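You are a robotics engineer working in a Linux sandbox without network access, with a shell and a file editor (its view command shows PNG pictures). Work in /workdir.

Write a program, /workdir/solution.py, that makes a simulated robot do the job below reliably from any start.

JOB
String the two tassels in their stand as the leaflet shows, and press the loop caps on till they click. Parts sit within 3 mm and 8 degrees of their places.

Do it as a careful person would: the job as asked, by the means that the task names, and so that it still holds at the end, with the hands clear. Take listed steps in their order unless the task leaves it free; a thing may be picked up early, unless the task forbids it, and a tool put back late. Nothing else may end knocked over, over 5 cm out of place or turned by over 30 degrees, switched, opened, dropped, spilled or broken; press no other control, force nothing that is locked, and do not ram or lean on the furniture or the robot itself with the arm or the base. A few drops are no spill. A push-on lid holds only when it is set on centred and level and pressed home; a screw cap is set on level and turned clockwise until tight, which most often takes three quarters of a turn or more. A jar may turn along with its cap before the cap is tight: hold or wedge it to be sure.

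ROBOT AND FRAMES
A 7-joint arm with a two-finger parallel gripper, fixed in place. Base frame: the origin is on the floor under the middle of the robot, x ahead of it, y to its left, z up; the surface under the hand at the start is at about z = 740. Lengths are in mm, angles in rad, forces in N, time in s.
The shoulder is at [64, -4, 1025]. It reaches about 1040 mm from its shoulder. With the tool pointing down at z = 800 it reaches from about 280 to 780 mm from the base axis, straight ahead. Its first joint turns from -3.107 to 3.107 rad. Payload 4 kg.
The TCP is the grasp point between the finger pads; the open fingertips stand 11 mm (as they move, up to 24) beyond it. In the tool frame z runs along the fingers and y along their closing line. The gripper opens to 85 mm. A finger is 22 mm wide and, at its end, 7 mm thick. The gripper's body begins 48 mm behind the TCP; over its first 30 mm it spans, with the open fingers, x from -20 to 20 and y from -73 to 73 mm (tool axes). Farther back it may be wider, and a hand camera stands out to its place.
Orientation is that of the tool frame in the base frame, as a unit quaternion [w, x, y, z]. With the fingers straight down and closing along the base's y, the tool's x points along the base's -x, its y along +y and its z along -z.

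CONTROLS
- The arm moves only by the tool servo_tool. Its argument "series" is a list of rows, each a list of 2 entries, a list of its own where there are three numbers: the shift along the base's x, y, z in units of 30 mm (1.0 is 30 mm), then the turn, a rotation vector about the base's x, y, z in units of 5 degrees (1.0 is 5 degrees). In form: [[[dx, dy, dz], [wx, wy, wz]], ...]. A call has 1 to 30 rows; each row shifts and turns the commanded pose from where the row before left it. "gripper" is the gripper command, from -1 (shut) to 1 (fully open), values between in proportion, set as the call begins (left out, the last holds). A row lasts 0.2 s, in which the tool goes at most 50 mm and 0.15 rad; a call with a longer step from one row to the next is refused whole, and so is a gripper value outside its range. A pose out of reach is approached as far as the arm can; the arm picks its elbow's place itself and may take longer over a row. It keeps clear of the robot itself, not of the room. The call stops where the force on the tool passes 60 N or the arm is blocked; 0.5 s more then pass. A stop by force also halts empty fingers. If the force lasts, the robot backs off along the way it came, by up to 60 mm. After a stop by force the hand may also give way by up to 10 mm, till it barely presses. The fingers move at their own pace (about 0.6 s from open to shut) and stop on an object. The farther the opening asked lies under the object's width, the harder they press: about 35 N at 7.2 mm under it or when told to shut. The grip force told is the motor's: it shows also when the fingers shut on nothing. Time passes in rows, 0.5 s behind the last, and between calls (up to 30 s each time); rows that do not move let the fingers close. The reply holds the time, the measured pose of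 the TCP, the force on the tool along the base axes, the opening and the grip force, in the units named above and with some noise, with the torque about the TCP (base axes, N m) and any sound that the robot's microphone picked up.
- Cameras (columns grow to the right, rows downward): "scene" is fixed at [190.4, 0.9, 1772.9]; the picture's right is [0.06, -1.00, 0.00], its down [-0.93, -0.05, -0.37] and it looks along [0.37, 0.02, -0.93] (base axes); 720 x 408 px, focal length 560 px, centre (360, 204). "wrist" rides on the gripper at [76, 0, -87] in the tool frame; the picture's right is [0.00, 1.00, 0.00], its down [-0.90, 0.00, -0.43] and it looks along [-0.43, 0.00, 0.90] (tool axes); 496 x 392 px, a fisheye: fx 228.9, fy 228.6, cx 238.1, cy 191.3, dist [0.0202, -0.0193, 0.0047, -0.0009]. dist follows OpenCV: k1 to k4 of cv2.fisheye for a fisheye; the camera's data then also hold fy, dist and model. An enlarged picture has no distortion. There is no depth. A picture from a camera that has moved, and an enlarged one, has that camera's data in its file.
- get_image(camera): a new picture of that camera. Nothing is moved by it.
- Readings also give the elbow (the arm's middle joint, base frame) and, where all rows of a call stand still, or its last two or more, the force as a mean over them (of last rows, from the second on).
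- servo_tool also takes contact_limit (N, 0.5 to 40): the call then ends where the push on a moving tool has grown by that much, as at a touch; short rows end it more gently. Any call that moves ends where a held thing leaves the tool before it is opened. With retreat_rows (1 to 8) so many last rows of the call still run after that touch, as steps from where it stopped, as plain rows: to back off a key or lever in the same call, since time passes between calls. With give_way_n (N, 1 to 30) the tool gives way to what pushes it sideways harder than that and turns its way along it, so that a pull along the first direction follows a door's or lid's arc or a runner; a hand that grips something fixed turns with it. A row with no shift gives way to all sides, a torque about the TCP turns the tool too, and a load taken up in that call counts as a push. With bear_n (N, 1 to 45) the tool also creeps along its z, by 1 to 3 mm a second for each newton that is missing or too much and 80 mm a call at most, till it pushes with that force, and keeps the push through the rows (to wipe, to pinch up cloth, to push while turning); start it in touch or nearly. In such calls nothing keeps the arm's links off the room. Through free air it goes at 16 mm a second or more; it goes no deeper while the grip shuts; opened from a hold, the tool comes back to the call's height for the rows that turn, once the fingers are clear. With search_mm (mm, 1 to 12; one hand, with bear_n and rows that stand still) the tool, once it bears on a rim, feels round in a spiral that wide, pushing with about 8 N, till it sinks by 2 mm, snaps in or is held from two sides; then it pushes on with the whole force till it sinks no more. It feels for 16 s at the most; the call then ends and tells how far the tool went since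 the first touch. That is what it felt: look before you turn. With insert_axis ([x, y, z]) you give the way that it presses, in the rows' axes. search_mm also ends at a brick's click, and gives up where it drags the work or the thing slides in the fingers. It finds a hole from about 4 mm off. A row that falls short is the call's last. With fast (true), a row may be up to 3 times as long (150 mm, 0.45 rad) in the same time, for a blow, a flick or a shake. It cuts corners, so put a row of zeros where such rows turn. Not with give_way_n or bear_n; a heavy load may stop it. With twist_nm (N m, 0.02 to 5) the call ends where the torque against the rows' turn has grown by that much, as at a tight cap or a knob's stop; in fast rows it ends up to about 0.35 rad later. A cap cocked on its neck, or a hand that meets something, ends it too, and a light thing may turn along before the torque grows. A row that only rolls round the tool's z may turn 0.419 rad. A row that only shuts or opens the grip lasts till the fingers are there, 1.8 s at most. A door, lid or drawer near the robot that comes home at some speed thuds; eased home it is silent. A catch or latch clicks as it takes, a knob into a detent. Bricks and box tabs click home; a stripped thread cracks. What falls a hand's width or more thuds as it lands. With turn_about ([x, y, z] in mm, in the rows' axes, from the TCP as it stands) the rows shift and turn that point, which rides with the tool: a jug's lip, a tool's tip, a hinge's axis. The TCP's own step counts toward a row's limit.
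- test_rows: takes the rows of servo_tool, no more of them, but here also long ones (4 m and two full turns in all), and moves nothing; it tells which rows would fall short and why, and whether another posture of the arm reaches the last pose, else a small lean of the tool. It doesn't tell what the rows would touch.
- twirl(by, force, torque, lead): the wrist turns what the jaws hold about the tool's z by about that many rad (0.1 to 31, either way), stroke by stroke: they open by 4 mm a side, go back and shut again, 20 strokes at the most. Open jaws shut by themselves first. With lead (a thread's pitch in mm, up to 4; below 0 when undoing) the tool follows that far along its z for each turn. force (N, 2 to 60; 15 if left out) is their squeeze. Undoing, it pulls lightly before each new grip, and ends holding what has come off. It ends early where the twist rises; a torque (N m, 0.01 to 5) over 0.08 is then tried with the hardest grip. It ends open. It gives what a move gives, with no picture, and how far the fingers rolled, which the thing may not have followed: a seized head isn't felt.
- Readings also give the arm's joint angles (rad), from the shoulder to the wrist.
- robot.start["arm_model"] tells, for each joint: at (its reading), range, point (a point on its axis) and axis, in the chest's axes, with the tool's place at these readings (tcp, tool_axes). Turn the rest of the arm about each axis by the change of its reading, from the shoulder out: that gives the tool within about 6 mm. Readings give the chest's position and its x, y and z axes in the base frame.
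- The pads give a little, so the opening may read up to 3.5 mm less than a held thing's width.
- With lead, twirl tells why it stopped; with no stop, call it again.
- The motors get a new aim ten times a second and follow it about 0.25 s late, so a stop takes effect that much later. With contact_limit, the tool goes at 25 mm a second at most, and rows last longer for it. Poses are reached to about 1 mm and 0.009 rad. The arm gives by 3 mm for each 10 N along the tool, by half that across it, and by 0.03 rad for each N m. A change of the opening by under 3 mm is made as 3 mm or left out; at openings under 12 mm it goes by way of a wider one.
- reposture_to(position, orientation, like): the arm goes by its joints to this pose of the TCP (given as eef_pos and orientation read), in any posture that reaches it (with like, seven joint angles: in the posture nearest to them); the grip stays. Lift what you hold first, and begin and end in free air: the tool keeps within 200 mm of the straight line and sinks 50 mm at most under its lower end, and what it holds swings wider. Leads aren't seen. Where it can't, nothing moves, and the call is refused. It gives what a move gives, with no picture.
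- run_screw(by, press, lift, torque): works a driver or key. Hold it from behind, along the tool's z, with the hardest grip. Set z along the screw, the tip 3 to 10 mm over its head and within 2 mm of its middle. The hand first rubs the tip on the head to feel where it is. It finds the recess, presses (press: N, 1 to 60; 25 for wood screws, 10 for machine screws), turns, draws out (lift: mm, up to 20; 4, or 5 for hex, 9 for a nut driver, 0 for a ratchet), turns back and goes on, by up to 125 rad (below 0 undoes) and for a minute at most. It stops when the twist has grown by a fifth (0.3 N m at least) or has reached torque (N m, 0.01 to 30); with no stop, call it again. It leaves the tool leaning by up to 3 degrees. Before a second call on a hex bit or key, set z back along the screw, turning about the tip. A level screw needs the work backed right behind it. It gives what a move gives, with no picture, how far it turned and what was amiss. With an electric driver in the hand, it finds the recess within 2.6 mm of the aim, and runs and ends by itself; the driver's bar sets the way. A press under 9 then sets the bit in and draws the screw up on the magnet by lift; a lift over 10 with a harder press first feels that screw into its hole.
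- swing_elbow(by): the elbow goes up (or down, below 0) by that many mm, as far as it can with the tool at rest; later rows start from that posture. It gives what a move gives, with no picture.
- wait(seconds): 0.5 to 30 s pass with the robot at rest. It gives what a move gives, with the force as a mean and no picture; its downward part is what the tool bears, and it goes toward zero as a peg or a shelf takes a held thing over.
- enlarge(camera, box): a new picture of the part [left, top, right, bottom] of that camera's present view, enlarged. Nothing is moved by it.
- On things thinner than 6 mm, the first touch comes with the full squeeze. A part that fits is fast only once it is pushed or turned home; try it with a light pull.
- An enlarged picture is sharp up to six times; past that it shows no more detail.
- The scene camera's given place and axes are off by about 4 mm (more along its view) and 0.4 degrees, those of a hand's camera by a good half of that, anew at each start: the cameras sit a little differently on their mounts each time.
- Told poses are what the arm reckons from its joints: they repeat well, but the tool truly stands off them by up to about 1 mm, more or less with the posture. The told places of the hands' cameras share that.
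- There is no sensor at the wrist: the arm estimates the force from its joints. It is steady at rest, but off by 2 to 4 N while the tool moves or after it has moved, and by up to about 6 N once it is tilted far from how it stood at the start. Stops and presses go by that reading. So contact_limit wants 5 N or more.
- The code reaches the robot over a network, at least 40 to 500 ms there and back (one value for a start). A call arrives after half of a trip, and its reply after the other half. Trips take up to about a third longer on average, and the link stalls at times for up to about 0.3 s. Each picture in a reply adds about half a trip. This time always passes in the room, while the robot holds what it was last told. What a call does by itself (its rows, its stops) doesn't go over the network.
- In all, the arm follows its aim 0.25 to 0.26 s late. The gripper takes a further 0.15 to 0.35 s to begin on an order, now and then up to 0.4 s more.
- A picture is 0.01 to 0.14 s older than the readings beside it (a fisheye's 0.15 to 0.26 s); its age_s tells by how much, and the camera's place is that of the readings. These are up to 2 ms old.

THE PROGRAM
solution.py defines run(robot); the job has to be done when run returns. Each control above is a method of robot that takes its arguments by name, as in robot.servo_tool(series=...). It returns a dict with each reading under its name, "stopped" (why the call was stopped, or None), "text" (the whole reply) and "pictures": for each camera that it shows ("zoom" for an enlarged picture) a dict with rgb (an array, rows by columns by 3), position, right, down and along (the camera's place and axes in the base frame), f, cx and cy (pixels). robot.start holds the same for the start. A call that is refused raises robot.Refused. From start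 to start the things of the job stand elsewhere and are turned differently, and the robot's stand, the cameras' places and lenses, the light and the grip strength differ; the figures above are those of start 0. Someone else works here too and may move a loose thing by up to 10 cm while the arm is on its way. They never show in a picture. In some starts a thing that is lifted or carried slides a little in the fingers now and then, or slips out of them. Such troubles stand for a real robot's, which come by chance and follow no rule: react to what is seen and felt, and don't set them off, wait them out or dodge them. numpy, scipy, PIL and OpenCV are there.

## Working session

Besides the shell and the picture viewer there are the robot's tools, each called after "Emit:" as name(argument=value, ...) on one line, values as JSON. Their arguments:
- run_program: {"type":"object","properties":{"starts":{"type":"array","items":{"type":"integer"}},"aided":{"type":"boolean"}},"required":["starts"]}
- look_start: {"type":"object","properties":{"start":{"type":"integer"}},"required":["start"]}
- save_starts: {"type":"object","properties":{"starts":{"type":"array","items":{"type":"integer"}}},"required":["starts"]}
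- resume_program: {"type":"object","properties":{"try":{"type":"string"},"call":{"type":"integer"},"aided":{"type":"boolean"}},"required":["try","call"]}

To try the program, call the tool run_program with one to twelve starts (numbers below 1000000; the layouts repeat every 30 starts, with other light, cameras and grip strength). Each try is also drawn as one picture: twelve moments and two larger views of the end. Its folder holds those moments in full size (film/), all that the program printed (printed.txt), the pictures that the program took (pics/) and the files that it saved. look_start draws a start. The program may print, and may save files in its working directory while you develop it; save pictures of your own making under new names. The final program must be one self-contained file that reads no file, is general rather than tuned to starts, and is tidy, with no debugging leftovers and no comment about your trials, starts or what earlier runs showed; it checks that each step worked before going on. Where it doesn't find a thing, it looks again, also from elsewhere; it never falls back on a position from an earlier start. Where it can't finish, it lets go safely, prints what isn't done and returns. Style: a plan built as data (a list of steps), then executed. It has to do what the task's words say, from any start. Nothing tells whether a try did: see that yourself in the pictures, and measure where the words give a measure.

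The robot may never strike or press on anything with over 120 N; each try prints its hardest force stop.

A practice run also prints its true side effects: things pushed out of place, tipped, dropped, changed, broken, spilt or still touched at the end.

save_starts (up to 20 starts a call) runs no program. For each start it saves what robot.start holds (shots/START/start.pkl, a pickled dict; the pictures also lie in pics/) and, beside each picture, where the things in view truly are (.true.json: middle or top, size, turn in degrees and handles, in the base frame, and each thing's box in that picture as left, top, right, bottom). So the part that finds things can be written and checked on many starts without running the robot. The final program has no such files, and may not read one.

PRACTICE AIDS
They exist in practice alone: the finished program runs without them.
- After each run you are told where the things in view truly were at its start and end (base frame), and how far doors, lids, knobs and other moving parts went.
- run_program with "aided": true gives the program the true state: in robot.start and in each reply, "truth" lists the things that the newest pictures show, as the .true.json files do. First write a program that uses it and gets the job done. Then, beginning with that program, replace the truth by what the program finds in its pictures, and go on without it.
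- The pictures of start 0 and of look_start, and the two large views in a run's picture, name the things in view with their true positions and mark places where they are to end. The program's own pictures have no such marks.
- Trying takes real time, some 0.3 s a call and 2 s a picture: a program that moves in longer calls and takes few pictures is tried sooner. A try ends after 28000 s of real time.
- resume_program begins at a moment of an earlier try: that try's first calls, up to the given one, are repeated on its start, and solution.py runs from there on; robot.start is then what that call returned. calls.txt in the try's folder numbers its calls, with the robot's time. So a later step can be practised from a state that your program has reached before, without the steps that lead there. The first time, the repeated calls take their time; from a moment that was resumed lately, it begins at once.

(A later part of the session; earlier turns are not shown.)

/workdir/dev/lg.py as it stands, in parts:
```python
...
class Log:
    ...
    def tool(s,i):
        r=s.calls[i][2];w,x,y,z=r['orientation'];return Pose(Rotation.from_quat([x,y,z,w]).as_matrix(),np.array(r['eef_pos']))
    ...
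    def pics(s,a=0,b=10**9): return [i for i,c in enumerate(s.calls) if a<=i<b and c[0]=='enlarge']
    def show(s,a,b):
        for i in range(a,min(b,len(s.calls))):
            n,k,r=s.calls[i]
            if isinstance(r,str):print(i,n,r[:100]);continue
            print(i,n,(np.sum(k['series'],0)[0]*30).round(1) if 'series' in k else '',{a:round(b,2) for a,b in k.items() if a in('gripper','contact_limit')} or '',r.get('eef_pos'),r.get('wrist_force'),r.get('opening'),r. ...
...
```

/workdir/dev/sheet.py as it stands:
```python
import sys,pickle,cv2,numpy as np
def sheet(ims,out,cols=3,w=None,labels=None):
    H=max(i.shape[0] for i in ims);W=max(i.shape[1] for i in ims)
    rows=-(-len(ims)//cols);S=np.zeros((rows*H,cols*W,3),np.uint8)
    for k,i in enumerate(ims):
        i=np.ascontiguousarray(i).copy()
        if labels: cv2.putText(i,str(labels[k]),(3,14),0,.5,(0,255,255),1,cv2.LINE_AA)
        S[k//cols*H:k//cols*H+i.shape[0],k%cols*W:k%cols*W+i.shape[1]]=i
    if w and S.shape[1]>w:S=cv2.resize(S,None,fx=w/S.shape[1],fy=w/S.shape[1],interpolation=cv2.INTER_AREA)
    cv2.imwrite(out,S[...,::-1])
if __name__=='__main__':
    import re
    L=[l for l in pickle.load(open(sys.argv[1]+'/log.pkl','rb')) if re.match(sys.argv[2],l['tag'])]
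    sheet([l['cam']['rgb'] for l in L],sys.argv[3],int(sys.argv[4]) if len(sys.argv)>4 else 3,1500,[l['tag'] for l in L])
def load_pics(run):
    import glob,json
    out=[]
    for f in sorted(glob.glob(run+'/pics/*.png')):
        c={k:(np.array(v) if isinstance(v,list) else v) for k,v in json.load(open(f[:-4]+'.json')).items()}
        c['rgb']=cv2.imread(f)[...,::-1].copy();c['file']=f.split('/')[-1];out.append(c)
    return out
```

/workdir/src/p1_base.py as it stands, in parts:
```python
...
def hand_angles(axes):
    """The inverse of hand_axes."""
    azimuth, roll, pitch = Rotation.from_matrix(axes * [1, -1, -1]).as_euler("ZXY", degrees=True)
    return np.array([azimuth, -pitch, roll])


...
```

```bash
cd /workdir && cat src/p4_bench.py src/p5_planner.py; cat dev/lg.py dev/ed.py dev/data.py
```

```text
# ---------------------------------------------------------------- the table

def oblong(points):
    """The frame (x across it, away from the robot) and half sizes of the least rectangle round some points."""
    (x, y), size, angle = cv2.minAreaRect(points[:, :2].astype(np.float32))
    outward = heading((x, y))
    angle = outward + wrapped(angle + 90 * (size[0] > size[1]) - outward, 180)
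    return Pose(turn("Z", angle), np.array([x, y, MAT_Z])), np.sort(size) / 2


def spot_mat(views):
    """The rough frame of the mat, or None."""
    patches = [view.on_level(patch, MAT_Z) for view in views for patch in view.patches("felt", 7)[:1]]
    patches = [patch for patch in patches if cv2.contourArea(patch[:, :2].astype(np.float32)) > 30000]
    if not patches:
        return None
    frame, half = oblong(np.vstack(patches))
    return frame if np.all(np.abs(half / MAT_HALF - 0.9) < 0.3) else None


def mat_edges(pose, view):
    return [curve_edges(view, pose(rectangle(MAT_HALF - MAT_BORDER, 0.0, 12)), colour="felt")]


def spot_stand(view, mat):
    """The rough frame of the stand, or None."""
    for patch in view.patches("walnut", 9, ~view.cover([mat(LEAFLET)])):
        frame, half = oblong(view.on_level(patch, MAT_Z + STAND_PLATE))
        if np.all(np.abs(half - STAND_HALF) < 12):
            return frame
    return None


def socket_edges(pose, view, middles=SOCKET_Y):
    return [curve_edges(view, pose(np.vstack([ring(radius, STAND_TOP, 48) + (0, y, 0) for y in middles])),
                        np.tile(np.cross(UP, ring(1.0, 0.0, 48)), (len(middles), 1)) @ pose.axes.T)
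            for radius in SOCKET_RADII]


def stand_edges(pose, view):
    return [curve_edges(view, pose(rectangle(STAND_HALF, STAND_PLATE, 8)), colour="walnut"), *socket_edges(pose, view)]


class Bench:
    """What is known of the table: the mat, the stand, the loose parts and the tassels so far."""

    def __init__(self, mat, stand):
        self.mat, self.stand = mat, stand
        self.loose = []
        self.tassels = ([], [])

    def level(self, points, margin=0.0):
        """The height of what lies under points: table, mat or stand."""
        on_mat, on_stand = (np.all(np.abs(frame.local(points)[..., :2]) < half + margin, axis=-1)
                            for frame, half in ((self.mat, MAT_HALF), (self.stand, STAND_HALF)))
        return np.where(on_stand, MAT_Z + STAND_PLATE, np.where(on_mat, MAT_Z, TABLE_Z))

    def seat(self, kind, side):
        """Where a part belongs."""
        tassel = self.tassels[side]
        foot = tassel[0].pose.at if tassel else self.stand((0.0, SOCKET_Y[side], STAND_PLATE))
        return Pose(self.stand.axes, foot + seat_height(kind) * UP)

    def screens(self):
        """Solids in which no loose part is to be looked for."""
        return [self.mat(LEAFLET), *(solid for tassel in self.tassels for part in tassel for solid in part.solids)]

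    def obstacles(self, excepted):
        """Points on all that the hand has to keep clear of."""
        leaflet = [dotted(np.array(ends), 12) for ends in zip(dotted(LEAFLET[[0, 3]], 12), dotted(LEAFLET[[1, 2]], 12))]
        rims = [ring(SOCKET_RADII[1], STAND_TOP, 36) + (0, y, 0) for y in SOCKET_Y]
        stand = [rectangle(STAND_HALF + 3, z, 6) for z in (STAND_PLATE / 2, STAND_PLATE)]
        parts = [part for part in (*self.loose, *self.tassels[0], *self.tassels[1]) if part not in excepted]
        return np.vstack([self.mat(np.vstack(leaflet)), self.stand(np.vstack(rims + stand)),
                          *(part.points for part in parts)])

    def forget(self, spot):
        self.loose = [part for part in self.loose if np.linalg.norm(part.middle - spot) > 19]

    def note(self, part):
        self.forget(part.middle)
        self.loose.append(part)

    def take_in(self, view, fingers):
        """Notes the loose parts in a wide picture, and forgets those that it shows to have gone."""
        hidden = self.screens() + fingers
        for part in list(self.loose):
            others = [solid for other in self.loose if other is not part for solid in other.solids]
            body = part.solids[0]
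            if (view.shows(body).all() and view.filled(part.kind.colour, view.project(body)) < 0.05
                    and not (view.cover([body]) & view.cover(hidden + others)).any()):
                self.loose.remove(part)
        for part in spot_parts(view, self.level, hidden):
            if np.all(np.abs(self.mat.local(part.middle)[:2]) < TABLE_HALF):
                self.note(part)

    def at_rest(self, part, views):
        """A measured part, fitted again as standing or lying on level ground, where it nearly does so."""
        if part.kind.reversible and part.pose.z[2] < 0:
            part = part.flipped()
        flat = np.ptp([self.level(part.points, margin) for margin in (-2, 2)]) == 0
        frame = turn("Z", heading(part.pose.z))
        if part.tilt < (12 if flat else 7):
            tilt = 0.0
        elif flat and part.kind is CAP and abs(part.tilt - 90) < 35:
            tilt = 90.0
        else:
            return part
        rested = part.turned(frame @ turn("Y", tilt - part.tilt) @ frame.T @ part.pose.axes)
        gap = rested.solids[0][:, 2].min() - self.level(rested.middle)
        if abs(gap) > 6:
            return part
        pose = rested.pose.moved(-gap * UP)
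        if part.kind is CAP:
            pose = turned_to_loop(pose, views)
        slack = ((4.0, 4.0, 0.01), (15.0 if tilt else 0.01, 0.01, 10.0))
        return refine(Part(part.kind, pose), views, (2.5, 1.5, 1, 0.7), slack, frame)[0]


# ---------------------------------------------------------------- planning grasps

SKY_Z = 990.0           # nothing on the table reaches higher
SPARE = 12.0            # how much wider than a part the fingers open round it
BEST_SLANT = {SKIRT: 56.0, CAP: 56.0}       # of the fingers against a part's axis
BEAD_SLANT = 38.0

# Places on a finger pad, from the middle of its tip, and how far within its edges each one lies.
PAD_SPOTS = np.array(list(product(np.arange(-9.5, 9.6, 0.5), [0.0], -np.arange(1.5, 8.1, 0.5))))
PAD_MARGINS = np.sort([11 - np.abs(PAD_SPOTS[:, 0]), -PAD_SPOTS[:, 2]], axis=0).T @ (0.95, 0.05)


@dataclass
class Grasp:
    """How a part is held."""
    kind: Kind
    grip: Pose          # the part in the tool frame
    width: float

    def tool(self, part_pose):
        return part_pose @ self.grip.inverse()

    def part(self, tool):
        return Part(self.kind, tool @ self.grip)

    def hang(self, tool):
        """How far the part, and how far the hand, reach below the TCP."""
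        return np.array([tool.at[2] - points[..., 2].min()
                         for points in (self.part(tool).points, tool(hand_corners(self.width)))])


class Planner:
    """Chooses how to hold parts, so that the arm reaches both ends of their way and the hand touches nothing else."""

    def __init__(self, arm, bench):
        self.arm, self.bench = arm, bench

    def aloft(self, grasp, tool):
        return self.arm.above(tool, max(CRUISE_Z, SKY_Z + grasp.hang(tool).max()))

    def descent(self, grasp, tool):
        """The way down to a part: high over it, with the fingers just over it, and round it."""
        closing = tool.axes[:, 1]
        depth = grasp.part(tool).solids[0][:, 2].max() - tool(hand_corners(grasp.width)[:2])[..., 2].min()
        hover = tool.moved(unit(UP - closing[2] * closing) * (depth + 18))
        return [self.aloft(grasp, hover), hover, tool]

    def descent_cost(self, grasp, tool, obstacles):
        high, hover, _ = way = self.descent(grasp, tool)
        strain = max(self.arm.strain(pose) for pose in way)
        body = tool(hand_corners(grasp.width + SPARE)[4:])
        if strain == np.inf or np.min(body[..., 2] - self.bench.level(body, 40)) < 8:
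            return np.inf
        boxes, gap = hand_boxes(grasp.width + SPARE), np.inf
        obstacles = obstacles[np.linalg.norm((obstacles - tool((0, 0, -130)))[:, :2], axis=1) < 300]
        for at in dotted(np.array([tool.at, hover.at, high.at]), 30):
            gap = min(gap, hand_gap(boxes, Pose(tool.axes, at).local(obstacles[obstacles[:, 2] > at[2] - 60])))
            if gap < 4:
                return np.inf
        return strain + 4 * ramp(-gap, -14, -4) ** 2

    def holds(self, part, direct):
        """Ways to put the fingers round a part, likeliest first: cost, tool axes, part, z of the grip, width."""
        kind, bearing = part.kind, heading(part.middle - self.arm.shoulder)
        best = BEST_SLANT.get(kind, BEAD_SLANT)
        variants = [(0.0, part)] + [(0.0, part.flipped())] * (kind.reversible and direct)
        if kind is CAP:
            variants += [(1.5, part.turned(turn("Z", skew) @ part.pose.axes)) for skew in (-12, 12)]
        slants = wrapped(best + np.arange(0, 360, 6))
        angles = np.array(list(product(range(0, 360, 10), slants[(-56 < slants) & (slants < 105)] if direct else slants)))
        hands = turn("ZY", angles * [1, -1]) * [1, -1, -1]
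        options = []
        for extra, variant in variants:
            tilt = angle_between(variant.pose.z, UP)
            frame = turn("ZY", [heading(variant.pose.z) if 1 < tilt < 179 else bearing, tilt])
            costs = extra + 0.05 * np.abs(wrapped(angles[:, 1] - best))
            options += [(cost, axes, variant, kind.waist, kind.width) for cost, axes in zip(costs, frame @ hands)]
        if not direct and kind is not SKIRT:
            length = part.pose.local(part.points)[:, 2].max()
            endwise = part.pose.axes @ turn("ZX", list(product(range(0, 360, 6), (90, -90))))
            options += [(8.0, axes, part, length / 2, length) for axes in endwise]
        options = [(cost + 6 * abs(axes[2, 1]), axes, *rest) for cost, axes, *rest in options
                   if axes[2, 2] < -0.3 and abs(axes[2, 1]) < 0.6]
        return sorted(options, key=lambda option: option[0])

    def deepest(self, part, axes, waist, width, direct):
        """The grasp that has a part farthest within the pads while they clear the ground, and by how much."""
        ys = np.linspace(width / 2, (width + SPARE) / 2 + 7.5, 3)
        finger = [*product((-11, 0, 11), ys, (0, -8)), *product((-7, 7), [ys[-1] + 7.5], [-6])]
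        pads = np.vstack([finger, np.multiply(finger, (1, -1, 1))]) @ axes.T
        tips = part.pose(waist * UP) - PAD_SPOTS @ axes.T
        points = tips[:, None] + pads
        fits = np.min(points[..., 2] - self.bench.level(points, 2.0), axis=1) > 1.1
        if direct:
            fits &= np.min((points - part.pose.at) @ part.pose.z, axis=1) > (-2.0 if part.kind is CAP else 0.8)
        best = (PAD_MARGINS * fits).argmax()
        tool = Pose(axes, tips[best] - fingertip(width) * axes[:, 2])
        return Grasp(part.kind, tool.inverse() @ part.pose, width), PAD_MARGINS[best] * fits[best]

    def grasp(self, part, side=None):
        """The best grasp of a loose part, or None; given a side, one with which it can be seated there."""
        direct, obstacles = side is not None, self.bench.obstacles([part])
        least, chosen, seatings = np.inf, None, {}
        for cost, axes, variant, waist, width in self.holds(part, direct):
            if cost >= least:
                break
            if cost + self.arm.strain(Pose(axes, part.middle - 17 * axes[:, 2])) >= least:
                continue
            grasp, margin = self.deepest(variant, axes, waist, width, direct)
            cost += 0.5 * max(0.0, min(part.kind.waist / 2, 5) - margin)
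            if margin < 1.5 or cost >= least or hand_gap(hand_boxes(width)[6:], Part(part.kind, grasp.grip).points) < 5:
                continue
            cost += self.descent_cost(grasp, grasp.tool(variant.pose), obstacles)
            if direct and cost < least:
                key = tuple(grasp.grip.z.round(2))
                if key not in seatings:
                    seatings[key] = self.seating(grasp, side)[0]
                cost += seatings[key]
            if cost < least:
                least, chosen = cost, (grasp, grasp.tool(variant.pose))
        return chosen

    def approach(self, grasp, tool):
        """The way to a seat: two poses from which the camera sees past the held part, and one over the seat."""
        kind = grasp.kind
        over = tool.moved((entry_depth(kind) + 12) * UP)
        back = np.cross(tool.axes[:, 1], UP) * np.sign(tool.axes[2, 0] + 0.3)
        shift = 60 * back + 30 * UP if kind is SKIRT else 45 * back
        return [over.moved(shift + aside * tool.axes[:, 1]) for aside in (-40, 40)] + [over]

    def seating(self, grasp, side):
        """The cost and the tool's pose of the best way to seat a held part; the cost is infinite if there is none."""
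        seat, tassel = self.bench.seat(grasp.kind, side), self.bench.tassels[side]
        boxes, obstacles = hand_boxes(grasp.width + SPARE), self.bench.obstacles(tassel)
        obstacles = obstacles[obstacles[:, 2] > seat.at[2] - 90]
        tools = [grasp.tool(seat.spun(yaw)) for yaw in range(0, 360, 10)]
        least, chosen = np.inf, None
        if any(hand_gap(boxes[4:], tools[0].local(part.points)) < 4 for part in tassel):
            return least, chosen
        for strain, tool in sorted(((self.arm.strain(tool), tool) for tool in tools), key=lambda pair: pair[0]):
            if strain >= least:
                break
            way = [*self.approach(grasp, tool), tool]
            gap = min(hand_gap(boxes, pose.local(obstacles)) for pose in way)
            cost = max(self.arm.strain(pose) for pose in way) + 4 * ramp(-gap, -16, -5) ** 2
            if gap > 5 and cost < least:
                least, chosen = cost, tool
        return least, chosen

    def laying(self, grasp, side):
        """The tool's pose that lays a held part on a free spot, from where it can be taken to a side; or None."""
        def unrest(slant):
            tool = Pose(hand_axes(0.0, slant), np.zeros(3))
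            tilt, (part, hand) = grasp.part(tool).tilt, grasp.hang(tool)
            on_its_side = abs(tilt - 90) + 10 * (grasp.kind.width / grasp.kind.height) ** 2
            return min(tilt, on_its_side) + 5 * max(0.0, hand - part) + 0.02 * abs(slant - 20)

        bench, obstacles = self.bench, self.bench.obstacles([])
        slant = min(range(-38, 62), key=unrest)
        spots = bench.mat(list(product(range(-290, 100, 60), range(-360, 361, 60), [0])))
        spots = [spot for spot in spots if np.ptp(bench.level(spot + ring(45.0, 0.0, 16))) == 0
                 and np.linalg.norm((obstacles - spot)[:, :2], axis=1).min() > 55]
        spots.sort(key=lambda spot: abs(np.hypot(*(spot - self.arm.shoulder)[:2]) - 540))
        for spot, twist in product(spots[:12], (0, 30, -30, 60, -60, 90, -90, 130, -130)):
            tool = Pose(hand_axes(heading(spot - self.arm.shoulder) + twist, slant), spot)
            tool = tool.moved(UP * (bench.level(spot) - spot[2] + max(grasp.hang(tool) + (0.7, 1.2))))
            part = grasp.part(tool)
            clear = min(np.linalg.norm((obstacles - point)[:, :2], axis=1).min() for point in part.points[::7]) > 12
            if clear and self.descent_cost(grasp, tool, obstacles) < np.inf and (side is None or self.grasp(part, side)):
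                return tool
        return None


from data import *
src(globals())
class Log:
    def __init__(s,run):
        s.run=run;d=pickle.load(open(f'/workdir/runs/{run}/log.pkl','rb'));s.__dict__.update(d)
        s.mount=Pose(*s.S['mount']) if 'mount' in s.S else None;s.cast=s.S.get('cast',0.)
    def pic(s,i):
        p=dict(list(s.calls[i][2]['pictures'].values())[0]);p['rgb']=cv2.imdecode(p['rgb'],1);return p
    def view(s,i): return View(s.pic(i),s.mount,s.cast)
    def tool(s,i):
        r=s.calls[i][2];w,x,y,z=r['orientation'];return Pose(Rotation.from_quat([x,y,z,w]).as_matrix(),np.array(r['eef_pos']))
    def truth(s,i): return s.calls[i][2].get('truth',[])
    def pics(s,a=0,b=10**9): return [i for i,c in enumerate(s.calls) if a<=i<b and c[0]=='enlarge']
    def show(s,a,b):
        for i in range(a,min(b,len(s.calls))):
            n,k,r=s.calls[i]
            if isinstance(r,str):print(i,n,r[:100]);continue
            print(i,n,(np.sum(k['series'],0)[0]*30).round(1) if 'series' in k else '',{a:round(b,2) for a,b in k.items() if a in('gripper','contact_limit')} or '',r.get('eef_pos'),r.get('wrist_force'),r.get('opening'),r.get('grasp_force'),(r['stopped'] or '')[:60],{a:b for a,b in r.items() if 'sound' in a} or '')
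def kind_of(f):
    return SKIRT if 'skirt' in f['step'] else [k for k in KINDS if k.name in f['step']][0]
class F:
    def __init__(s,n):
        import glob;s.p=glob.glob(f'/workdir/src/p{n}*.py')[0] if isinstance(n,int) else '/workdir/'+n;s.t=open(s.p).read()
    def rep(s,a,b,count=1):
        assert s.t.count(a)==count,(s.t.count(a),a);s.t=s.t.replace(a,b);open(s.p,'w').write(s.t);return s
    def between(s,a,b,new):
        i=s.t.index(a);j=s.t.index(b,i) if b else len(s.t);s.t=s.t[:i]+new+s.t[j:];open(s.p,'w').write(s.t);return s
import pickle,glob,cv2,numpy as np,sys
sys.path.insert(0,'/workdir/dev')
from sheet import sheet
np.set_printoptions(suppress=True,linewidth=200,precision=2)
def load(run):
    L=pickle.load(open(f'/workdir/runs/{run}/log.pkl','rb'))
    for l in L:
        if 'pic' in l: l['pic']['rgb']=cv2.imdecode(l['pic']['rgb'],1)
    return L
def src(g,*parts):
    exec(compile(''.join(open(f).read() for f in sorted(glob.glob('/workdir/src/p*.py'))),'sol','exec'),g)
RUNS=[f'008_start{s}' for s in (3,4,5,9,14,17)]
def draw(g,view,edges,crop=None,gain=1.3,size=None):
    im=np.clip(view.rgb*gain,0,255).astype(np.uint8);k=1;o=np.zeros(2)
    if crop is not None:
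        c,r=crop;u=view.project(c);r=r*view.scale(c);k=size/2/r;o=u-r
        im=cv2.warpAffine(im,np.array([[k,0,-o[0]*k],[0,k,-o[1]*k]]),(size,size),flags=cv2.INTER_LINEAR)
    for e in edges:
        if len(e.points):
            for u in (view.project(e.points[::2])-o)*k:cv2.circle(im,tuple((np.clip(u,-1e4,1e4)*16).astype(int).tolist()),8,(0,255,255),-1,16,4)
    return im
```

```bash
cd /workdir && cat src/p2_vision.py
```

```text
# ---------------------------------------------------------------- pictures

# How well a pixel matches a material, from its log ratios red/green and green/blue.
COLOURS = {
    "red": lambda rg, gb: ramp(rg, 0.10, 0.22) * ramp(-gb, -0.03, 0.01),
    "yellow": lambda rg, gb: ramp(gb, 0.31, 0.43) * ramp(gb - rg, 0.10, 0.20) * ramp(rg, -0.02, 0.08),
    "cream": lambda rg, gb: ramp(-abs(gb - 0.14), -0.10, -0.06) * ramp(-abs(rg - 0.055), -0.09, -0.045),
    "green": lambda rg, gb: ramp(gb - rg, 0.21, 0.31) * ramp(-rg, 0.06, 0.14),
    "walnut": lambda rg, gb: ramp(rg, 0.06, 0.14) * ramp(gb, -0.02, 0.02) * ramp(rg - gb, -0.05, 0.01),
    "felt": lambda rg, gb: ramp(-rg, 0.03, 0.07) * ramp(gb - rg, 0.06, 0.11),
}


class View:
    """A picture without distortion, and the camera that took it."""

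    def __init__(self, picture, mount=None, cast=0.0):
        told = Pose(np.column_stack([picture[key] for key in ("right", "down", "along")]),
                    np.asarray(picture["position"], float))
        self.camera = told @ mount if mount else told
        self.f = picture["f"]
        self.centre = np.array([picture["cx"], picture["cy"]]) - 0.5
        self.rgb = cv2.GaussianBlur(np.asarray(picture["rgb"], np.float32), (0, 0), 0.7)
        self.log = (np.log(cv2.GaussianBlur(self.rgb, (0, 0), 0.7) + 8) - cast).astype(np.float32)
        self.size = np.array(self.rgb.shape[1::-1])

    def project(self, points):
        local = self.camera.local(points)
        return self.centre + self.f * local[..., :2] / np.maximum(local[..., 2:], 1.0)

    def ray(self, pixels):
        plane = (np.asarray(pixels, float) - self.centre) / self.f
        return unit(plane @ self.camera.axes[:, :2].T + self.camera.z)

    def on_level(self, pixels, z):
        rays = self.ray(pixels)
        return self.camera.at + rays * (z - self.camera.at[2]) / np.minimum(rays[..., 2:], -0.05)

    def scale(self, points):
        """Pixels to a millimetre."""
        return self.f / np.maximum(self.camera.local(points)[..., 2], 1.0)

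    def shows(self, points, margin=3):
        pixels = self.project(points)
        return np.all((pixels > margin) & (pixels < self.size - 1 - margin), axis=-1)

    def colour_cast(self):
        """The tint of the brightest areas, which are the grey table and the leaflet."""
        pixels = self.log.reshape(-1, 3)
        bright = pixels[pixels.mean(axis=1) >= np.percentile(pixels.mean(axis=1), 75)]
        return np.median(bright - bright.mean(axis=1, keepdims=True), axis=0)

    def cover(self, solids):
        """The pixels that convex solids take up."""
        mask = np.zeros(self.rgb.shape[:2], np.uint8)
        for points in solids:
            pixels = np.clip(self.project(points), -2e4, 2e4).astype(np.int32)
            cv2.fillConvexPoly(mask, cv2.convexHull(pixels), 1)
        return mask > 0

    def filled(self, colour, outline):
        """The share of the area within some pixels' hull that has a colour."""
        mask = np.zeros(self.rgb.shape[:2], np.uint8)
        cv2.fillConvexPoly(mask, cv2.convexHull(np.clip(outline, -2e4, 2e4).astype(np.int32)), 1)
        return likeness(self.log[mask > 0], colour).sum() / max(mask.sum(), 1)

    def patches(self, colour, thinnest, allowed=True):
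        """Outlines of the patches of a colour, largest first, less whatever is thinner than so many pixels."""
        mask = ((likeness(self.log, colour) > 0.5) & allowed).astype(np.uint8)
        outlines, _ = cv2.findContours(mask, cv2.RETR_LIST, cv2.CHAIN_APPROX_SIMPLE)
        for outline in outlines:
            if cv2.contourArea(outline) < 16 * thinnest ** 2:
                cv2.drawContours(mask, [outline], -1, 1, -1)
        brush = cv2.getStructuringElement(cv2.MORPH_ELLIPSE, (int(thinnest) | 1,) * 2)
        outlines, _ = cv2.findContours(cv2.morphologyEx(mask, cv2.MORPH_OPEN, brush),
                                       cv2.RETR_EXTERNAL, cv2.CHAIN_APPROX_NONE)
        return [outline[:, 0] for outline in sorted(outlines, key=cv2.contourArea, reverse=True)]

    def find_edges(self, pixels, normals, reach, colour):
        """For each pixel, how far along its normal the likeliest edge lies, and how clear that is (0 to 1)."""
        steps = np.arange(-np.ceil(reach) - 3, np.ceil(reach) + 3.1, 0.25)
        grid = pixels[:, None] + steps[:, None] * normals[:, None]
        rgb = sample(self.rgb, grid)
        contrast = rgb @ np.array([[1, 0, 0.15], [-1, 1, 0.15], [0, -1, 0.15]]) / (rgb.mean((1, 2), keepdims=True) + 15)
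        score = 4 * np.linalg.norm(gaussian_filter1d(contrast, 3, axis=1, order=1), axis=2)[:, 10:-10]
        if colour:
            inside = likeness(sample(self.log, grid), colour)
            score *= 0.1 + np.maximum(inside[:, :-20] - inside[:, 20:], 0)
        steps = steps[10:-10]
        peaks = np.pad((score[:, 1:-1] >= score[:, :-2]) & (score[:, 1:-1] >= score[:, 2:]), ((0, 0), (1, 1)))
        best = (score * peaks * np.exp(-0.5 * (steps / reach) ** 2)).argmax(axis=1)
        return steps[best], ramp((score * peaks)[np.arange(len(best)), best], 0.004, 0.016)


def sample(image, pixels):
    grid = pixels.reshape(len(pixels), -1, 2).astype(np.float32)
    values = cv2.remap(image, grid, None, cv2.INTER_LINEAR, borderMode=cv2.BORDER_REPLICATE)
    return values.reshape(*pixels.shape[:-1], 3)


def likeness(log, colour):
    return COLOURS[colour](log[..., 0] - log[..., 1], log[..., 1] - log[..., 2])


# ---------------------------------------------------------------- fitting shapes to edges

@dataclass
class Edges:
    """Points of a shape that should lie on edges in a picture, and the edges' normals there."""
    points: np.ndarray
    normals: np.ndarray
    colour: str = None          # what lies on the inner side, if that is known
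    roughness: float = 0.0
    room: float = np.inf        # how far to search without meeting the shape's next edge

    def where(self, keep):
        return Edges(self.points[keep], self.normals[keep], self.colour, self.roughness, self.room)


def curve_edges(view, points, tangents=None, **traits):
    """Edges along a curve in space, which is closed unless its tangents are given."""
    if tangents is None:
        tangents = np.roll(points, -1, axis=0) - np.roll(points, 1, axis=0)
    along = unit(view.project(points + 0.1 * unit(tangents)) - view.project(points))
    return Edges(points, along[:, ::-1] * [1, -1], **traits)


def outline_edges(view, solid, count, **traits):
    """Edges round the outline of a convex solid."""
    corners = solid[cv2.convexHull(view.project(solid).astype(np.float32), returnPoints=False)[:, 0]]
    corners = np.vstack([corners, corners[:1]])
    run = np.r_[0, np.cumsum(np.linalg.norm(np.diff(view.project(corners), axis=0), axis=1))]
    stops = np.linspace(0, run[-1], count, endpoint=False)
    return curve_edges(view, np.column_stack([np.interp(stops, run, c) for c in corners.T]), **traits)


def overlaps(view, points, solid, margin=0.0):
    """Which points fall within the outline of a convex solid, grown by a margin."""
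    hull = cv2.convexHull(view.project(solid).astype(np.float32))
    depths = [cv2.pointPolygonTest(hull, (float(u), float(v)), True) for u, v in view.project(points)]
    return np.array(depths) > -margin * view.scale(points)


def hole_edges(kind, pose, view):
    """The rim of a bead's hole, and the gap through which one sees along it."""
    facing = unit(view.camera.at - pose(kind.middle)) @ pose.z
    if abs(facing) < 0.5:
        return []
    end, inward = (kind.height, -CHAMFER) if facing > 0 else (0.0, CHAMFER)
    rim, near, far = (pose(ring(radius, z, 24)) for radius, z in
                      ((BORE + CHAMFER, end), (BORE, end + inward), (BORE, kind.height - end - inward)))
    return [curve_edges(view, rim, room=0.45),
            curve_edges(view, near, room=0.8).where(overlaps(view, near, rim)),
            curve_edges(view, far, room=0.5).where(overlaps(view, far, near))]


def cap_edges(pose, view):
    body, wire = pose(lathe(CAP.profile, 60)), pose(loop_line(30))
    outline = outline_edges(view, body, 90, colour=CAP.colour)
    edges = [outline.where(pose.local(outline.points)[:, 2] < CAP.height - 1)]
    tangents = np.roll(wire, -1, axis=0) - np.roll(wire, 1, axis=0)
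    sideways = unit(np.cross(tangents, wire - view.camera.at))
    for side in (1, -1):
        flank = curve_edges(view, wire + side * LOOP_WIRE * sideways, side * tangents, colour=CAP.colour, room=2.0)
        edges.append(flank.where(~overlaps(view, flank.points, body, 0.5)))
    return edges


def part_edges(kind, pose, view):
    if kind is CAP:
        return cap_edges(pose, view)
    body = pose(lathe(kind.profile, 60))
    edges = [outline_edges(view, body, 130, colour=kind.colour, roughness=kind.roughness)]
    if kind is SKIRT:
        return edges + [outline_edges(view, pose(lathe(stem_profile(kind.height), 16)), 60, colour="yellow")]
    return edges + hole_edges(kind, pose, view)


def fit(pose, views, edges_of, reaches, slack, pivot=(0, 0, 0), axes=np.eye(3)):
    """Moves a shape till its edges lie on those in the pictures.

    reaches: how far to search, round by round. slack: how far off the given pose may be, as shifts
    along and turns about the axes. Returns the pose and the share of the first edges that match.
    """
    slack = np.r_[np.broadcast_to(slack[0], 3), np.radians(np.broadcast_to(slack[1], 3))]
    springs = np.kron(np.eye(2), axes) / slack
    stiffness, total, match = springs @ springs.T, np.zeros(6), 0.0
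    for reach in reaches:
        centre, found = pose(pivot), []
        for view in views:
            for rank, edges in enumerate(edges_of(pose, view)):
                edges = edges.where(view.shows(edges.points))
                if len(edges.points) == 0:
                    continue
                pixels, scale = view.project(edges.points), view.scale(edges.points)
                span = max(1.5, min(reach + edges.roughness, edges.room) * np.median(scale))
                offsets, clarity = view.find_edges(pixels, edges.normals, span, edges.colour)
                rays = view.ray(pixels + offsets[:, None] * edges.normals)
                planes = unit(np.cross(edges.normals[:, ::-1] * [-1, 1] @ view.camera.axes[:, :2].T, rays))
                gaps = np.sum(planes * (view.camera.at - edges.points), axis=1)
                found.append(np.column_stack([planes, np.cross(edges.points - centre, planes), gaps, clarity,
                                              0.08 + 0.5 / scale + edges.roughness, np.full(len(gaps), rank == 0)]))
        if not found:
            return pose, 0.0
        found = np.vstack(found)
        slopes, (gaps, clarity, noise, first) = found[:, :6], found[:, 6:].T
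        step = np.zeros(6)
        for leeway in reach * np.array([0.7, 0.5, 0.35, 0.25, 0.15]):
            weights = 0.2 * clarity / noise ** 2 / (1 + ((gaps - slopes @ step) / (1.5 * noise + leeway)) ** 2) ** 2
            step = np.linalg.solve((slopes.T * weights) @ slopes + stiffness,
                                   (slopes.T * weights) @ gaps - stiffness @ total)
        total += step
        twist = Rotation.from_rotvec(step[3:]).as_matrix()
        pose = Pose(twist @ pose.axes, centre + step[:3] + twist @ (pose.at - centre))
        match = np.sum(first * clarity * (np.abs(gaps - slopes @ step) < 2 * noise + 0.15)) / max(first.sum(), 1)
    return pose, match


# ---------------------------------------------------------------- recognising parts

def directions(count):
    """Directions spread evenly over a sphere, the first one straight up."""
    z, angles = np.linspace(1, -1, count), np.arange(count) * np.pi * (3 - np.sqrt(5))
    return np.column_stack([np.sqrt(1 - z ** 2) * np.cos(angles), np.sqrt(1 - z ** 2) * np.sin(angles), z])


def match_outlines(kind, sightings, axes, guess, slack):
    """For each trial axis, the middle at which a part best fills its outlines, and the misfit that is left."""
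    profile = np.vstack([kind.profile, [(5.5, 27.0), (2.0, 31.0)]]) if kind is CAP else kind.profile
    planes, offsets, around = [], [], ring(1.0, 0.0, 48)[:, :2]
    for view, outline in sightings:
        touching = view.ray(outline[(outline @ around.T).argmax(axis=0)])
        planes.append(unit(np.cross(around[:, ::-1] * [-1, 1] @ view.camera.axes[:, :2].T, touching)))
        offsets.append(planes[-1] @ (view.camera.at - guess))
    planes = np.vstack(planes)
    gaps = np.concatenate(offsets) - extent(profile - [0, kind.height / 2], axes @ planes.T) - 0.6 * kind.roughness
    stiffness = (3.0 / slack) ** 2
    shifts = np.linalg.solve(planes.T @ planes + stiffness * np.eye(3), planes.T @ gaps.T).T
    misfit = np.sum((gaps - shifts @ planes.T) ** 2, axis=1) + stiffness * np.sum(shifts ** 2, axis=1)
    return guess + shifts, np.sqrt(misfit / len(planes))


def hole_evidence(kind, view, middles, axes):
    """For each trial pose of a bead, how much the place where its hole would show looks like a hole."""
    facing = np.sum(unit(view.camera.at - middles) * axes, axis=1, keepdims=True)
    across = unit(np.cross(axes, [0.6, 0.8, 0.01]))
    circle = np.einsum("kc,cjd->jkd", ring(1.0, 0.0, 12)[:, :2], np.array([across, np.cross(axes, across)]))

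    def colours(radius, depth):
        centres = middles + np.sign(facing) * axes * (kind.height / 2 - depth)
        return sample(view.log, view.project(centres[:, None] + radius * circle))

    contrast = np.abs(colours(BORE - 0.8, CHAMFER) - colours(BORE + 1.7, 0.0)).mean(axis=2)
    return (np.sqrt(np.percentile(contrast, 25, axis=1)) - 0.25) * ramp(np.abs(facing[:, 0]), 0.25, 0.45)


def turned_to_loop(pose, views):
    """A cap's pose, turned about its axis till the loop lies where the pictures show brass."""
    return max((pose.spun(roll) for roll in range(0, 180, 6)), key=lambda trial: sum(
        likeness(sample(view.log, view.project(trial(loop_line(40)))), CAP.colour).sum() for view in views))


def refine(part, views, reaches, slack, axes=np.eye(3)):
    """A part fitted to the pictures, and how well it matches them in outline and colour."""
    kind = part.kind
    pose, match = fit(part.pose, views, lambda pose, view: part_edges(kind, pose, view), reaches, slack,
                      kind.middle, axes)
    part = Part(kind, pose)
    filled = np.mean([view.filled(kind.colour, view.project(part.solids[0])) for view in views])
    return part, min(match, filled / 0.7)


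def recognise(kind, views, guess, hidden=()):
    """A part whose middle is near a guess, lying any way round, and how well it matches."""
    sightings = []
    for view in views:
        spot = tuple(view.project(guess).tolist())
        patches = [patch for patch in view.patches(kind.colour, (1.0 if kind is CAP else 4.0) * view.scale(guess),
                                                   ~view.cover(hidden))
                   if cv2.contourArea(patch) > 0.35 * kind.width * kind.height * view.scale(guess) ** 2]
        if patches:
            sightings.append((view, max(patches, key=lambda patch: cv2.pointPolygonTest(patch, spot, True))))
    if not sightings:
        return None, 0.0
    axes = directions(1500)
    axes = axes[axes[:, 2] >= (-1.0 if kind is BELL else 0.0 if kind.reversible else -0.45)]
    middles, misfit = match_outlines(kind, sightings, axes, guess, 60.0)
    cost = misfit.copy()
    if kind not in (SKIRT, CAP):
        cost -= np.mean([hole_evidence(kind, view, middles, axes) for view in views], axis=0)
    best = cost.argmin()
    pose = Pose(axes_along(axes[best]), middles[best] - axes[best] * kind.height / 2)
    if kind is CAP:
        pose = turned_to_loop(pose, views)
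    return refine(Part(kind, pose), views, (12, 6, 3, 1.5, 1) if kind is SKIRT else (2.5, 1.5, 1, 0.7), (15.0, 15.0))


def spot_parts(view, level, hidden):
    """The parts that a wide picture shows in full, roughly placed."""
    margins = cv2.dilate(view.cover(hidden).astype(np.uint8), np.ones((5, 5)), borderValue=1)
    scale, axes, found = view.f / (view.camera.at[2] - MAT_Z), directions(120), []
    for colour, thinnest in (("red", 6), ("yellow", 6), ("cream", 9), ("green", 6)):
        for patch in view.patches(colour, thinnest * scale):
            if (margins[patch[:, 1], patch[:, 0]].any() or cv2.contourArea(patch) < 110 * scale ** 2
                    or view.filled(colour, patch) < 0.45):
                continue
            trials = []
            for kind in (kind for kind in KINDS if kind.colour == colour):
                ground = level(view.on_level(patch.mean(axis=0), MAT_Z + kind.height / 2))
                guess = view.on_level(patch.mean(axis=0), ground + kind.height / 2)
                middles, misfit = match_outlines(kind, [(view, patch)], axes, guess, 5.0)
                best = (misfit + 0.4 * (axes[:, 2] < 1)).argmin()
                pose = Pose(axes_along(axes[best]), middles[best] - axes[best] * kind.height / 2)
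                trials.append((misfit[best], Part(kind, pose)))
            misfit, part = min(trials, key=lambda trial: trial[0])
            if misfit < 3.0:
                found.append(part)
    return found


# ---------------------------------------------------------------- the hand's shape

def fingertip(opening):
    """How far the fingertips stand beyond the TCP: they swing out on an arc as they shut."""
    return np.sqrt(57.5 ** 2 - (opening / 2 - 5.65) ** 2) - 33.0


def hand_boxes(opening):
    """The hand as boxes in the tool frame, each by its least and greatest corner: fingers first, from their tips."""
    gap, tip = opening / 2, fingertip(opening)
    finger = np.array([((-11, gap, tip - 38), (11, gap + 7.5, tip)),
                       ((-7, gap + 7, tip - 38), (7, gap + 15, tip - 6)),
                       ((-20, min(gap, 12), -48), (20, gap + 38, tip - 40))])
    body = [((-20, -73, -78), (20, 73, -48)), ((-30, -73, -105), (30, 73, -78)), ((-60, -22, -124), (-36, 22, -85))]
    cameras = [((64, -17, -120), (100, 17, -80)), ((38, -8, -130), (70, 8, -108)), ((30, -47, -170), (80, 47, -143))]
    wrist = [((-38, -38, -260), (38, 38, -105)), ((-65, -65, -360), (65, 65, -255))]
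    return np.sort([box * [1, side, 1] for box in finger for side in (1, -1)] + body + cameras + wrist, axis=1)


def hand_corners(opening):
    return hand_boxes(opening)[:, list(product((0, 1), repeat=3)), (0, 1, 2)]


def hand_gap(boxes, points):
    """The least distance between boxes and points."""
    outside = np.maximum(np.maximum(boxes[:, :1] - points, points - boxes[:, 1:]), 0.0)
    return np.sqrt(np.einsum("bpc,bpc->bp", outside, outside).min(initial=1e6))


def finger_edges(opening, pose, view):
    """The outline of the finger pads as the wrist camera sees them."""
    inner, outer, tip = opening / 2, opening / 2 + 6.6, fingertip(opening)
    lines = [((11, outer, tip - 9), (11, outer, tip - 4)), ((-11, inner, tip - 30), (-11, inner, tip - 7)),
             ((-5, inner, tip), (5, inner, tip)), ((9.6, inner + 1, tip - 1.4), (9.6, outer - 1, tip - 1.4))]
    ends = np.array([np.array(line) * [1, side, 1] for line in lines for side in (1, -1)])
    points = np.linspace(ends[:, 0], ends[:, 1], 12).reshape(-1, 3)
    return [curve_edges(view, pose(points), np.tile(ends[:, 1] - ends[:, 0], (12, 1)) @ pose.axes.T)]


def camera_mount(view, tool, opening):
    """How the camera sits off its told place, from where the fingers show, and how well they match."""
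    trials = [fit(tool.moved(view.camera.axes @ (right, down, 0.0)), [view],
                  lambda pose, view: finger_edges(opening, pose, view), (3, 2, 1, 0.5, 0.5), (6.0, 0.1),
                  tool.local(view.camera.at)) for right, down in product((0, -3, 3), repeat=2)]
    seen, match = max(trials, key=lambda trial: trial[1])
    return view.camera.inverse() @ tool @ seen.inverse() @ view.camera, match
```

```bash
cd /workdir && for s in 0 1 3 4 5 9; do echo "== $s"; grep -E 'FAIL|SOUND|left the|short|REFUSED|take_loop' runs/010_start$s/trace.txt | cut -c1-200; done
```

```text
== 0
372   FAIL pick the collar is no longer where it was [0.0]
372   FAIL line_up the collar is no longer where it was [1.0, 1.0, 0.0]
878   take_loop open 4.1 at [524.5  51.1 990. ] shift [0.4 0.  0. ] m 0.87
== 1
478   FAIL pick the ball mould is no longer where it was [0.0]
478   FAIL line_up the ball mould is no longer where it was [1.0, 1.0, 0.0]
710   FAIL pick the fingers did not close on the small bead as expected [0.99]
710   FAIL line_up the fingers did not close on the small bead as expected [1.0, 0.99]
801   stopped servo_tool stopped in row 4: the held thing left the tool; the commanded pose is now the measured one [634.5, -188.9, 1014.6] [0.7, -0.4, -4.8]
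801   SOUND heard: thud, thud
801   FAIL line_up a move was cut short (stopped in row 4: the held thing left the tool; the commanded pose is now the measured one) [1.0, 1.0, 1.0]
802   SOUND heard: thud, thud
870   FAIL line_up no small bead is in sight []
936   FAIL line_up no small bead is in sight []
1002   FAIL line_up no small bead is in sight []
1068   FAIL line_up no small bead is in sight []
1134   FAIL line_up no small bead is in sight []
1200   FAIL line_up no small bead is in sight []
1266   FAIL line_up no small bead is in sight []
== 3
213   FAIL pick the ruff is no longer where it was [0.0]
213   FAIL line_up the ruff is no longer where it was [1.0, 1.0, 0.0]
575   stopped servo_tool stopped in row 5: the held thing left the tool; the commanded pose is now the measured one [688.8, 182.6, 1014.4] [0.2, 0.6, 1.0]
575   SOUND heard: thud
575   FAIL line_up a move was cut short (stopped in row 5: the held thing left the tool; the commanded pose is now the measured one) [1.0, 1.0, 1.0]
926   take_loop open 4.0 at [573.9  99.3 990.1] shift [0.7 0.4 0.1] m 0.82
== 4
269   FAIL pick the bell mould is no longer where it was [0.0]
269   FAIL line_up the bell mould is no longer where it was [1.0, 1.0, 0.0]
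872   take_loop open 4.1 at [523.3 249.6 990. ] shift [ 0.3 -0.   0.1] m 0.85
== 5
855   take_loop open 4.0 at [ 617.3 -193.5  989.1] shift [0.7 0.2 0.1] m 0.78
== 9
535   FAIL pick the ball mould is no longer where it was [0.0]
535   FAIL line_up the ball mould is no longer where it was [1.0, 1.0, 0.0]
888   take_loop open 4.0 at [525.1  48.  990. ] shift [0.8 0.  0. ] m 0.81
```

```bash
cd /workdir && awk '$1>=690 && $1<=805' runs/010_start1/trace.txt | cut -c1-230; echo; awk '$1>=550 && $1<=620' runs/010_start3/trace.txt | cut -c1-230; cd dev; python -c "
from lg import *
L=Log('010_start1');L.show(703,713);L.show(788,803)
L=Log('010_start3');L.show(564,577)
"
```

```text
698   measure [-172.7  295.8    2.2] tilt 83 err [-0.5 -0.   1.2] tilt 84 yaw -75.0 m 1.0
698   grasp phi 38.0 spot [-1.5 -0.  -1.5] hand [177.8 -45.3   0. ] t 0.1 m 0.0
710   FAIL pick the fingers did not close on the small bead as expected [0.99]
710   FAIL line_up the fingers did not close on the small bead as expected [1.0, 0.99]
720   inspect NONE [-0.2  0.6 -4.2] tilt 0.2 twist -0.3 err [  82.2 -228.9  181.3] tilt 84 yaw -76.0 m 0.14
729   measure [-166.   295.1    2. ] tilt 83 err [-0.9  0.3  1. ] tilt 84 yaw -76.0 m 1.0
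729   grasp phi 56.0 spot [-4.5 -0.  -3. ] hand [177.2 -27.4   0. ] t 0.2 m 0.0
744   pick open 20.0 shift [-0.5 -0.4  0.1] m 0.99
754   look_at_held slid [ 0.5  0.  -0.9] turned [-0.4 -0.2 -0.5] err [-0.6 -0.9  2.6] tilt 1 yaw -168.0 m 0.74
754   locate_stem [ -0.6  64.3 203.7] m 1.0
761   line_up [ 0.2  0.4 28. ] hand [38.8 56.3  0.4] j [-0.8  0.4 -0.3  2.1 -1.4  0.8  2.4] F [2.3, -4.0, -2.9] m 1.0
762   lower [ 0.3  0.2 15.4] F [2.6, -3.5, -0.1] m 0.0
763   lower [ 0.8 -0.   2.6] F [1.8, -3.3, 2.4] m 0.0
774   inspect ok [0.2 0.1 1.1] tilt 0.4 twist 4.0 err [-0.3 -0.4  0.6] tilt 0 yaw -169.0 m 1.0
774 STEP string the right small bead t 907.7 3
783   measure [  46.1 -257.7    8. ] tilt 0 err [-0.5  0.6  0. ] tilt 0 yaw -24.0 m 1.0
783   grasp phi 38.0 spot [-6.5 -0.  -5. ] hand [-26.7  38.    0. ] t 0.0 m 0.0
799   pick open 20.0 shift [ 0.2 -0.6  0.1] m 1.0
801   stopped servo_tool stopped in row 4: the held thing left the tool; the commanded pose is now the measured one [634.5, -188.9, 1014.6] [0.7, -0.4, -4.8]
801   SOUND heard: thud, thud
801   FAIL line_up a move was cut short (stopped in row 4: the held thing left the tool; the commanded pose is now the measured one) [1.0, 1.0, 1.0]
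802   SOUND heard: thud, thud

550   inspect ok [-0.8  0.9  1. ] tilt 2.1 twist 2.0 err [-0.4 -0.3  1. ] tilt 0 yaw 85.0 m 0.94
550 STEP string the right ball mould t 635.6 7
559   measure [119.7 309.   13.5] tilt 0 err [-0.6 -0.3  0.5] tilt 0 yaw 80.0 m 1.0
559   grasp phi 38.0 spot [-1.5 -0.  -8. ] hand [25.5 38.   0. ] t 0.0 m 0.0
573   pick open 30.8 shift [-0.1 -0.2  0. ] m 1.0
575   stopped servo_tool stopped in row 5: the held thing left the tool; the commanded pose is now the measured one [688.8, 182.6, 1014.4] [0.2, 0.6, 1.0]
575   SOUND heard: thud
575   FAIL line_up a move was cut short (stopped in row 5: the held thing left the tool; the commanded pose is now the measured one) [1.0, 1.0, 1.0]
585   inspect NONE [ 0.3  0.1 -4.3] tilt 0.8 twist -0.4 err [   0.3 -131.2   -4.3] tilt 0 yaw 85.0 m 0.22
599   measure [   2.6 -186.5   16.3] tilt 47 err [-1.3 -0.6  0.3] tilt 134 yaw -117.0 m 1.0
599   grasp phi 38.0 spot [ 1. -0. -4.] hand [-120.4   -4.6   21.4] t 0.4 m 0.0
612   pick open 31.6 shift [ 0.4 -0.7  0. ] m 1.0
703 enlarge   None None None None  
704 servo_tool [-2.3 -0.3 -0. ]  [464.3, 231.0, 802.5] [2.2, -1.4, -3.4] 32.8 0.1  
705 servo_tool [  0.    0.  -38.2] {'contact_limit': 8.0} [464.1, 230.8, 764.1] [1.2, -1.4, -2.2] 32.8 0.1  
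706 servo_tool [0. 0. 0.]  [464.1, 230.7, 764.1] [1.5, -1.2, -2.4] 32.8 0.0  
707 servo_tool [-0.1 -0.3  1.5]  [464.0, 230.6, 765.0] [2.0, -1.6, -4.1] 32.8 0.1  
708 servo_tool [-0.  -0.2  0.8]  [464.0, 230.6, 766.0] [2.2, -1.6, -4.1] 32.8 0.0  
709 servo_tool [0. 0. 0.] {'gripper': -0.8} [462.5, 230.3, 768.0] [-1.8, -1.3, 1.8] 8.4 0.4  
710 wait   [462.5, 230.3, 767.9] [-1.6, -1.2, 1.5] 8.4 1.0  
711 servo_tool [  0.    0.  246.6]  [464.4, 230.3, 1012.7] [1.7, -1.2, -5.2] 8.1 0.0  
712 servo_tool [0. 0. 0.] {'gripper': 1.0} [464.1, 230.2, 1012.2] [1.7, -1.2, -5.1] 85.3 0.1  
788 wait   [697.2, -320.2, 806.6] [0.6, -0.3, -4.1] 32.5 0.1  
789 enlarge   None None None None  
790 servo_tool [ 0.2 -0.6  0.1]  [697.2, -320.2, 806.7] [0.7, -0.2, -4.0] 32.5 0.1  
791 servo_tool [  0.    0.  -32.7] {'contact_limit': 8.0} [697.5, -320.6, 774.0] [0.8, 0.5, -2.5] 32.5 0.3  
792 servo_tool [0. 0. 0.]  [697.4, -320.7, 774.0] [0.7, 0.6, -2.7] 32.5 0.2  
793 servo_tool [-0.6 -0.2  1.7]  [695.8, -321.3, 774.7] [1.0, 1.5, -4.2] 32.5 0.2  
794 servo_tool [0.6 0.2 1.2]  [697.8, -320.6, 776.3] [0.1, 0.2, -3.5] 32.5 0.1  
795 servo_tool [-0.9 -0.3 -0. ]  [696.2, -321.0, 776.1] [0.2, 0.1, -3.9] 32.5 0.1  
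796 servo_tool [0. 0. 0.] {'gripper': -0.8} [696.4, -321.0, 776.3] [0.2, -0.1, -3.8] 20.0 35.6  
797 servo_tool [ 0.8  0.3 29.8]  [697.0, -321.4, 806.2] [0.0, 0.5, -4.8] 20.0 35.1  
798 servo_tool [ -0.2   0.6 208.2]  [697.3, -320.2, 1014.4] [0.5, 0.5, -5.0] 20.0 35.2  
799 test_rows [-129.7  191.7  -62.5]  None None None None  
800 servo_tool [-162.3  242.3    0. ]  [634.5, -188.9, 1014.6] [0.7, -0.4, -4.8] 9.3 0.0 stopped in row 4: the held thing left the tool; the commande 
801 wait   [635.0, -188.6, 1014.6] [0.9, -0.1, -4.3] 9.3 0.0  
802 servo_tool [0. 0. 0.] {'gripper': -0.22} [635.0, -188.6, 1014.6] [1.0, -0.1, -4.3] 33.1 0.0  
564 enlarge   None None None None  
565 servo_tool [-0.1 -0.2  0. ]  [769.8, 338.7, 817.6] [0.9, -0.4, 1.2] 43.6 0.0  
566 servo_tool [  0.    0.  -43.7] {'contact_limit': 8.0} [770.0, 338.8, 773.6] [-0.4, -0.2, 2.0] 43.6 0.0  
567 servo_tool [0. 0. 0.]  [770.0, 338.8, 773.7] [-0.2, 0.1, 1.9] 43.6 0.2  
568 servo_tool [-1.  -0.7  1.5]  [768.7, 338.2, 774.6] [0.3, -0.4, 1.1] 43.6 0.0  
569 servo_tool [-0.  -0.2  0.9]  [768.8, 337.9, 775.8] [-0.1, 0.2, 0.2] 43.6 0.0  
570 servo_tool [0. 0. 0.] {'gripper': -0.53} [768.8, 338.0, 775.9] [-0.3, 0.3, 0.2] 30.8 32.9  
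571 servo_tool [ 1.   0.9 41.3]  [769.5, 338.9, 817.5] [-0.4, 0.1, -0.3] 30.8 32.7  
572 servo_tool [  0.1   0.2 197.3]  [770.0, 339.1, 1014.8] [0.0, 0.8, 1.2] 30.8 32.9  
573 test_rows [-204.1 -368.8  -98.4]  None None None None  
574 servo_tool [-246.2 -325.8    0.1]  [688.8, 182.6, 1014.4] [0.2, 0.6, 1.0] 19.6 0.1 stopped in row 5: the held thing left the tool; the commande 
575 wait   [688.9, 182.7, 1014.6] [0.1, 0.6, 1.1] 19.6 0.0  
576 servo_tool [0. 0. 0.] {'gripper': 0.03} [688.9, 182.7, 1014.6] [0.1, 0.5, 1.2] 43.6 0.1  
```

```bash
cd /workdir/dev; python -c "
from lg import *
L=Log('010_start3')
n=0
for i,c in enumerate(L.calls):
    if isinstance(c[2],dict) and c[2].get('stopped') and n<3:
        print(i,c[2]['text'][:420].replace('\n',' | '));n+=1;L.show(i-1,i+4)
# orientation drift: overlook poses have roll 0
for i in L.pics()[::12]:
    print(i,hand_angles(L.tool(i-1).axes),L.tool(i-1).at)
"; grep -c stopped ../runs/010_start3/trace.txt
```

```text
574 clock: 664.9 | eef_pos: [688.8, 182.6, 1014.4] | orientation: [-0.04, 0.938, 0.112, 0.326] | wrist_force: [0.2, 0.6, 1.0] | moment: [-0.27, 0.44, -0.11] | opening: 19.6 | grasp_force: 0.1 | joint angles: [0.286, 0.454, -0.016, 1.6, 0.11, 0.419, -0.147] | elbow: [237.8, 46.9, 1402.9] | joints allow a turn about the tool's z of: [3.84, -4.014] | chest position: [-0.0, 0.0, 1024.7] | chest axes: [[1.0, 0.0, 0.0], [0.0, 1.0, 0.0], [0.0, 0.0, 
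573 test_rows [-204.1 -368.8  -98.4]  None None None None  
574 servo_tool [-246.2 -325.8    0.1]  [688.8, 182.6, 1014.4] [0.2, 0.6, 1.0] 19.6 0.1 stopped in row 5: the held thing left the tool; the commande 
575 wait   [688.9, 182.7, 1014.6] [0.1, 0.6, 1.1] 19.6 0.0  
576 servo_tool [0. 0. 0.] {'gripper': 0.03} [688.9, 182.7, 1014.6] [0.1, 0.5, 1.2] 43.6 0.1  
577 servo_tool [0. 0. 0.] {'gripper': 1.0} [688.9, 182.7, 1014.6] [0.2, 0.5, 1.0] 84.8 0.2  
5 [-2.77  9.76 -0.11] [ 418.1  -19.7 1084.9]
47 [27.33 11.14  0.13] [ 659.9  251.4 1016.1]
120 [40.92 56.16  0.35] [ 545.7 -109.3  886.8]
197 [11.05 10.02 -0.05] [ 525.6   38.4 1016. ]
240 [-27.77  14.33  -0.01] [ 628.7 -358.1 1016.8]
318 [ 8.96 38.17 -0.07] [529.4  52.3 994.9]
391 [-3.35 10.1  -0.16] [ 511.9  -77.  1016.3]
453 [-49.01  10.07   0.05] [ 340.4 -397.  1015.1]
530 [12.88 38.25 -0.34] [531.3  47.4 989.9]
596 [-14.66   9.85  -0.12] [ 589.  -188.8 1015.3]
666 [ 6.95 26.29  0.02] [523.1 131.3 991.7]
741 [-3.58  9.99 -0.15] [ 516.4   20.6 1013.2]
804 [42.87 10.06 -0.13] [ 535.4  374.3 1014.2]
880 [-35.98  98.1    0.25] [545.1 167.8 975.5]
2
```

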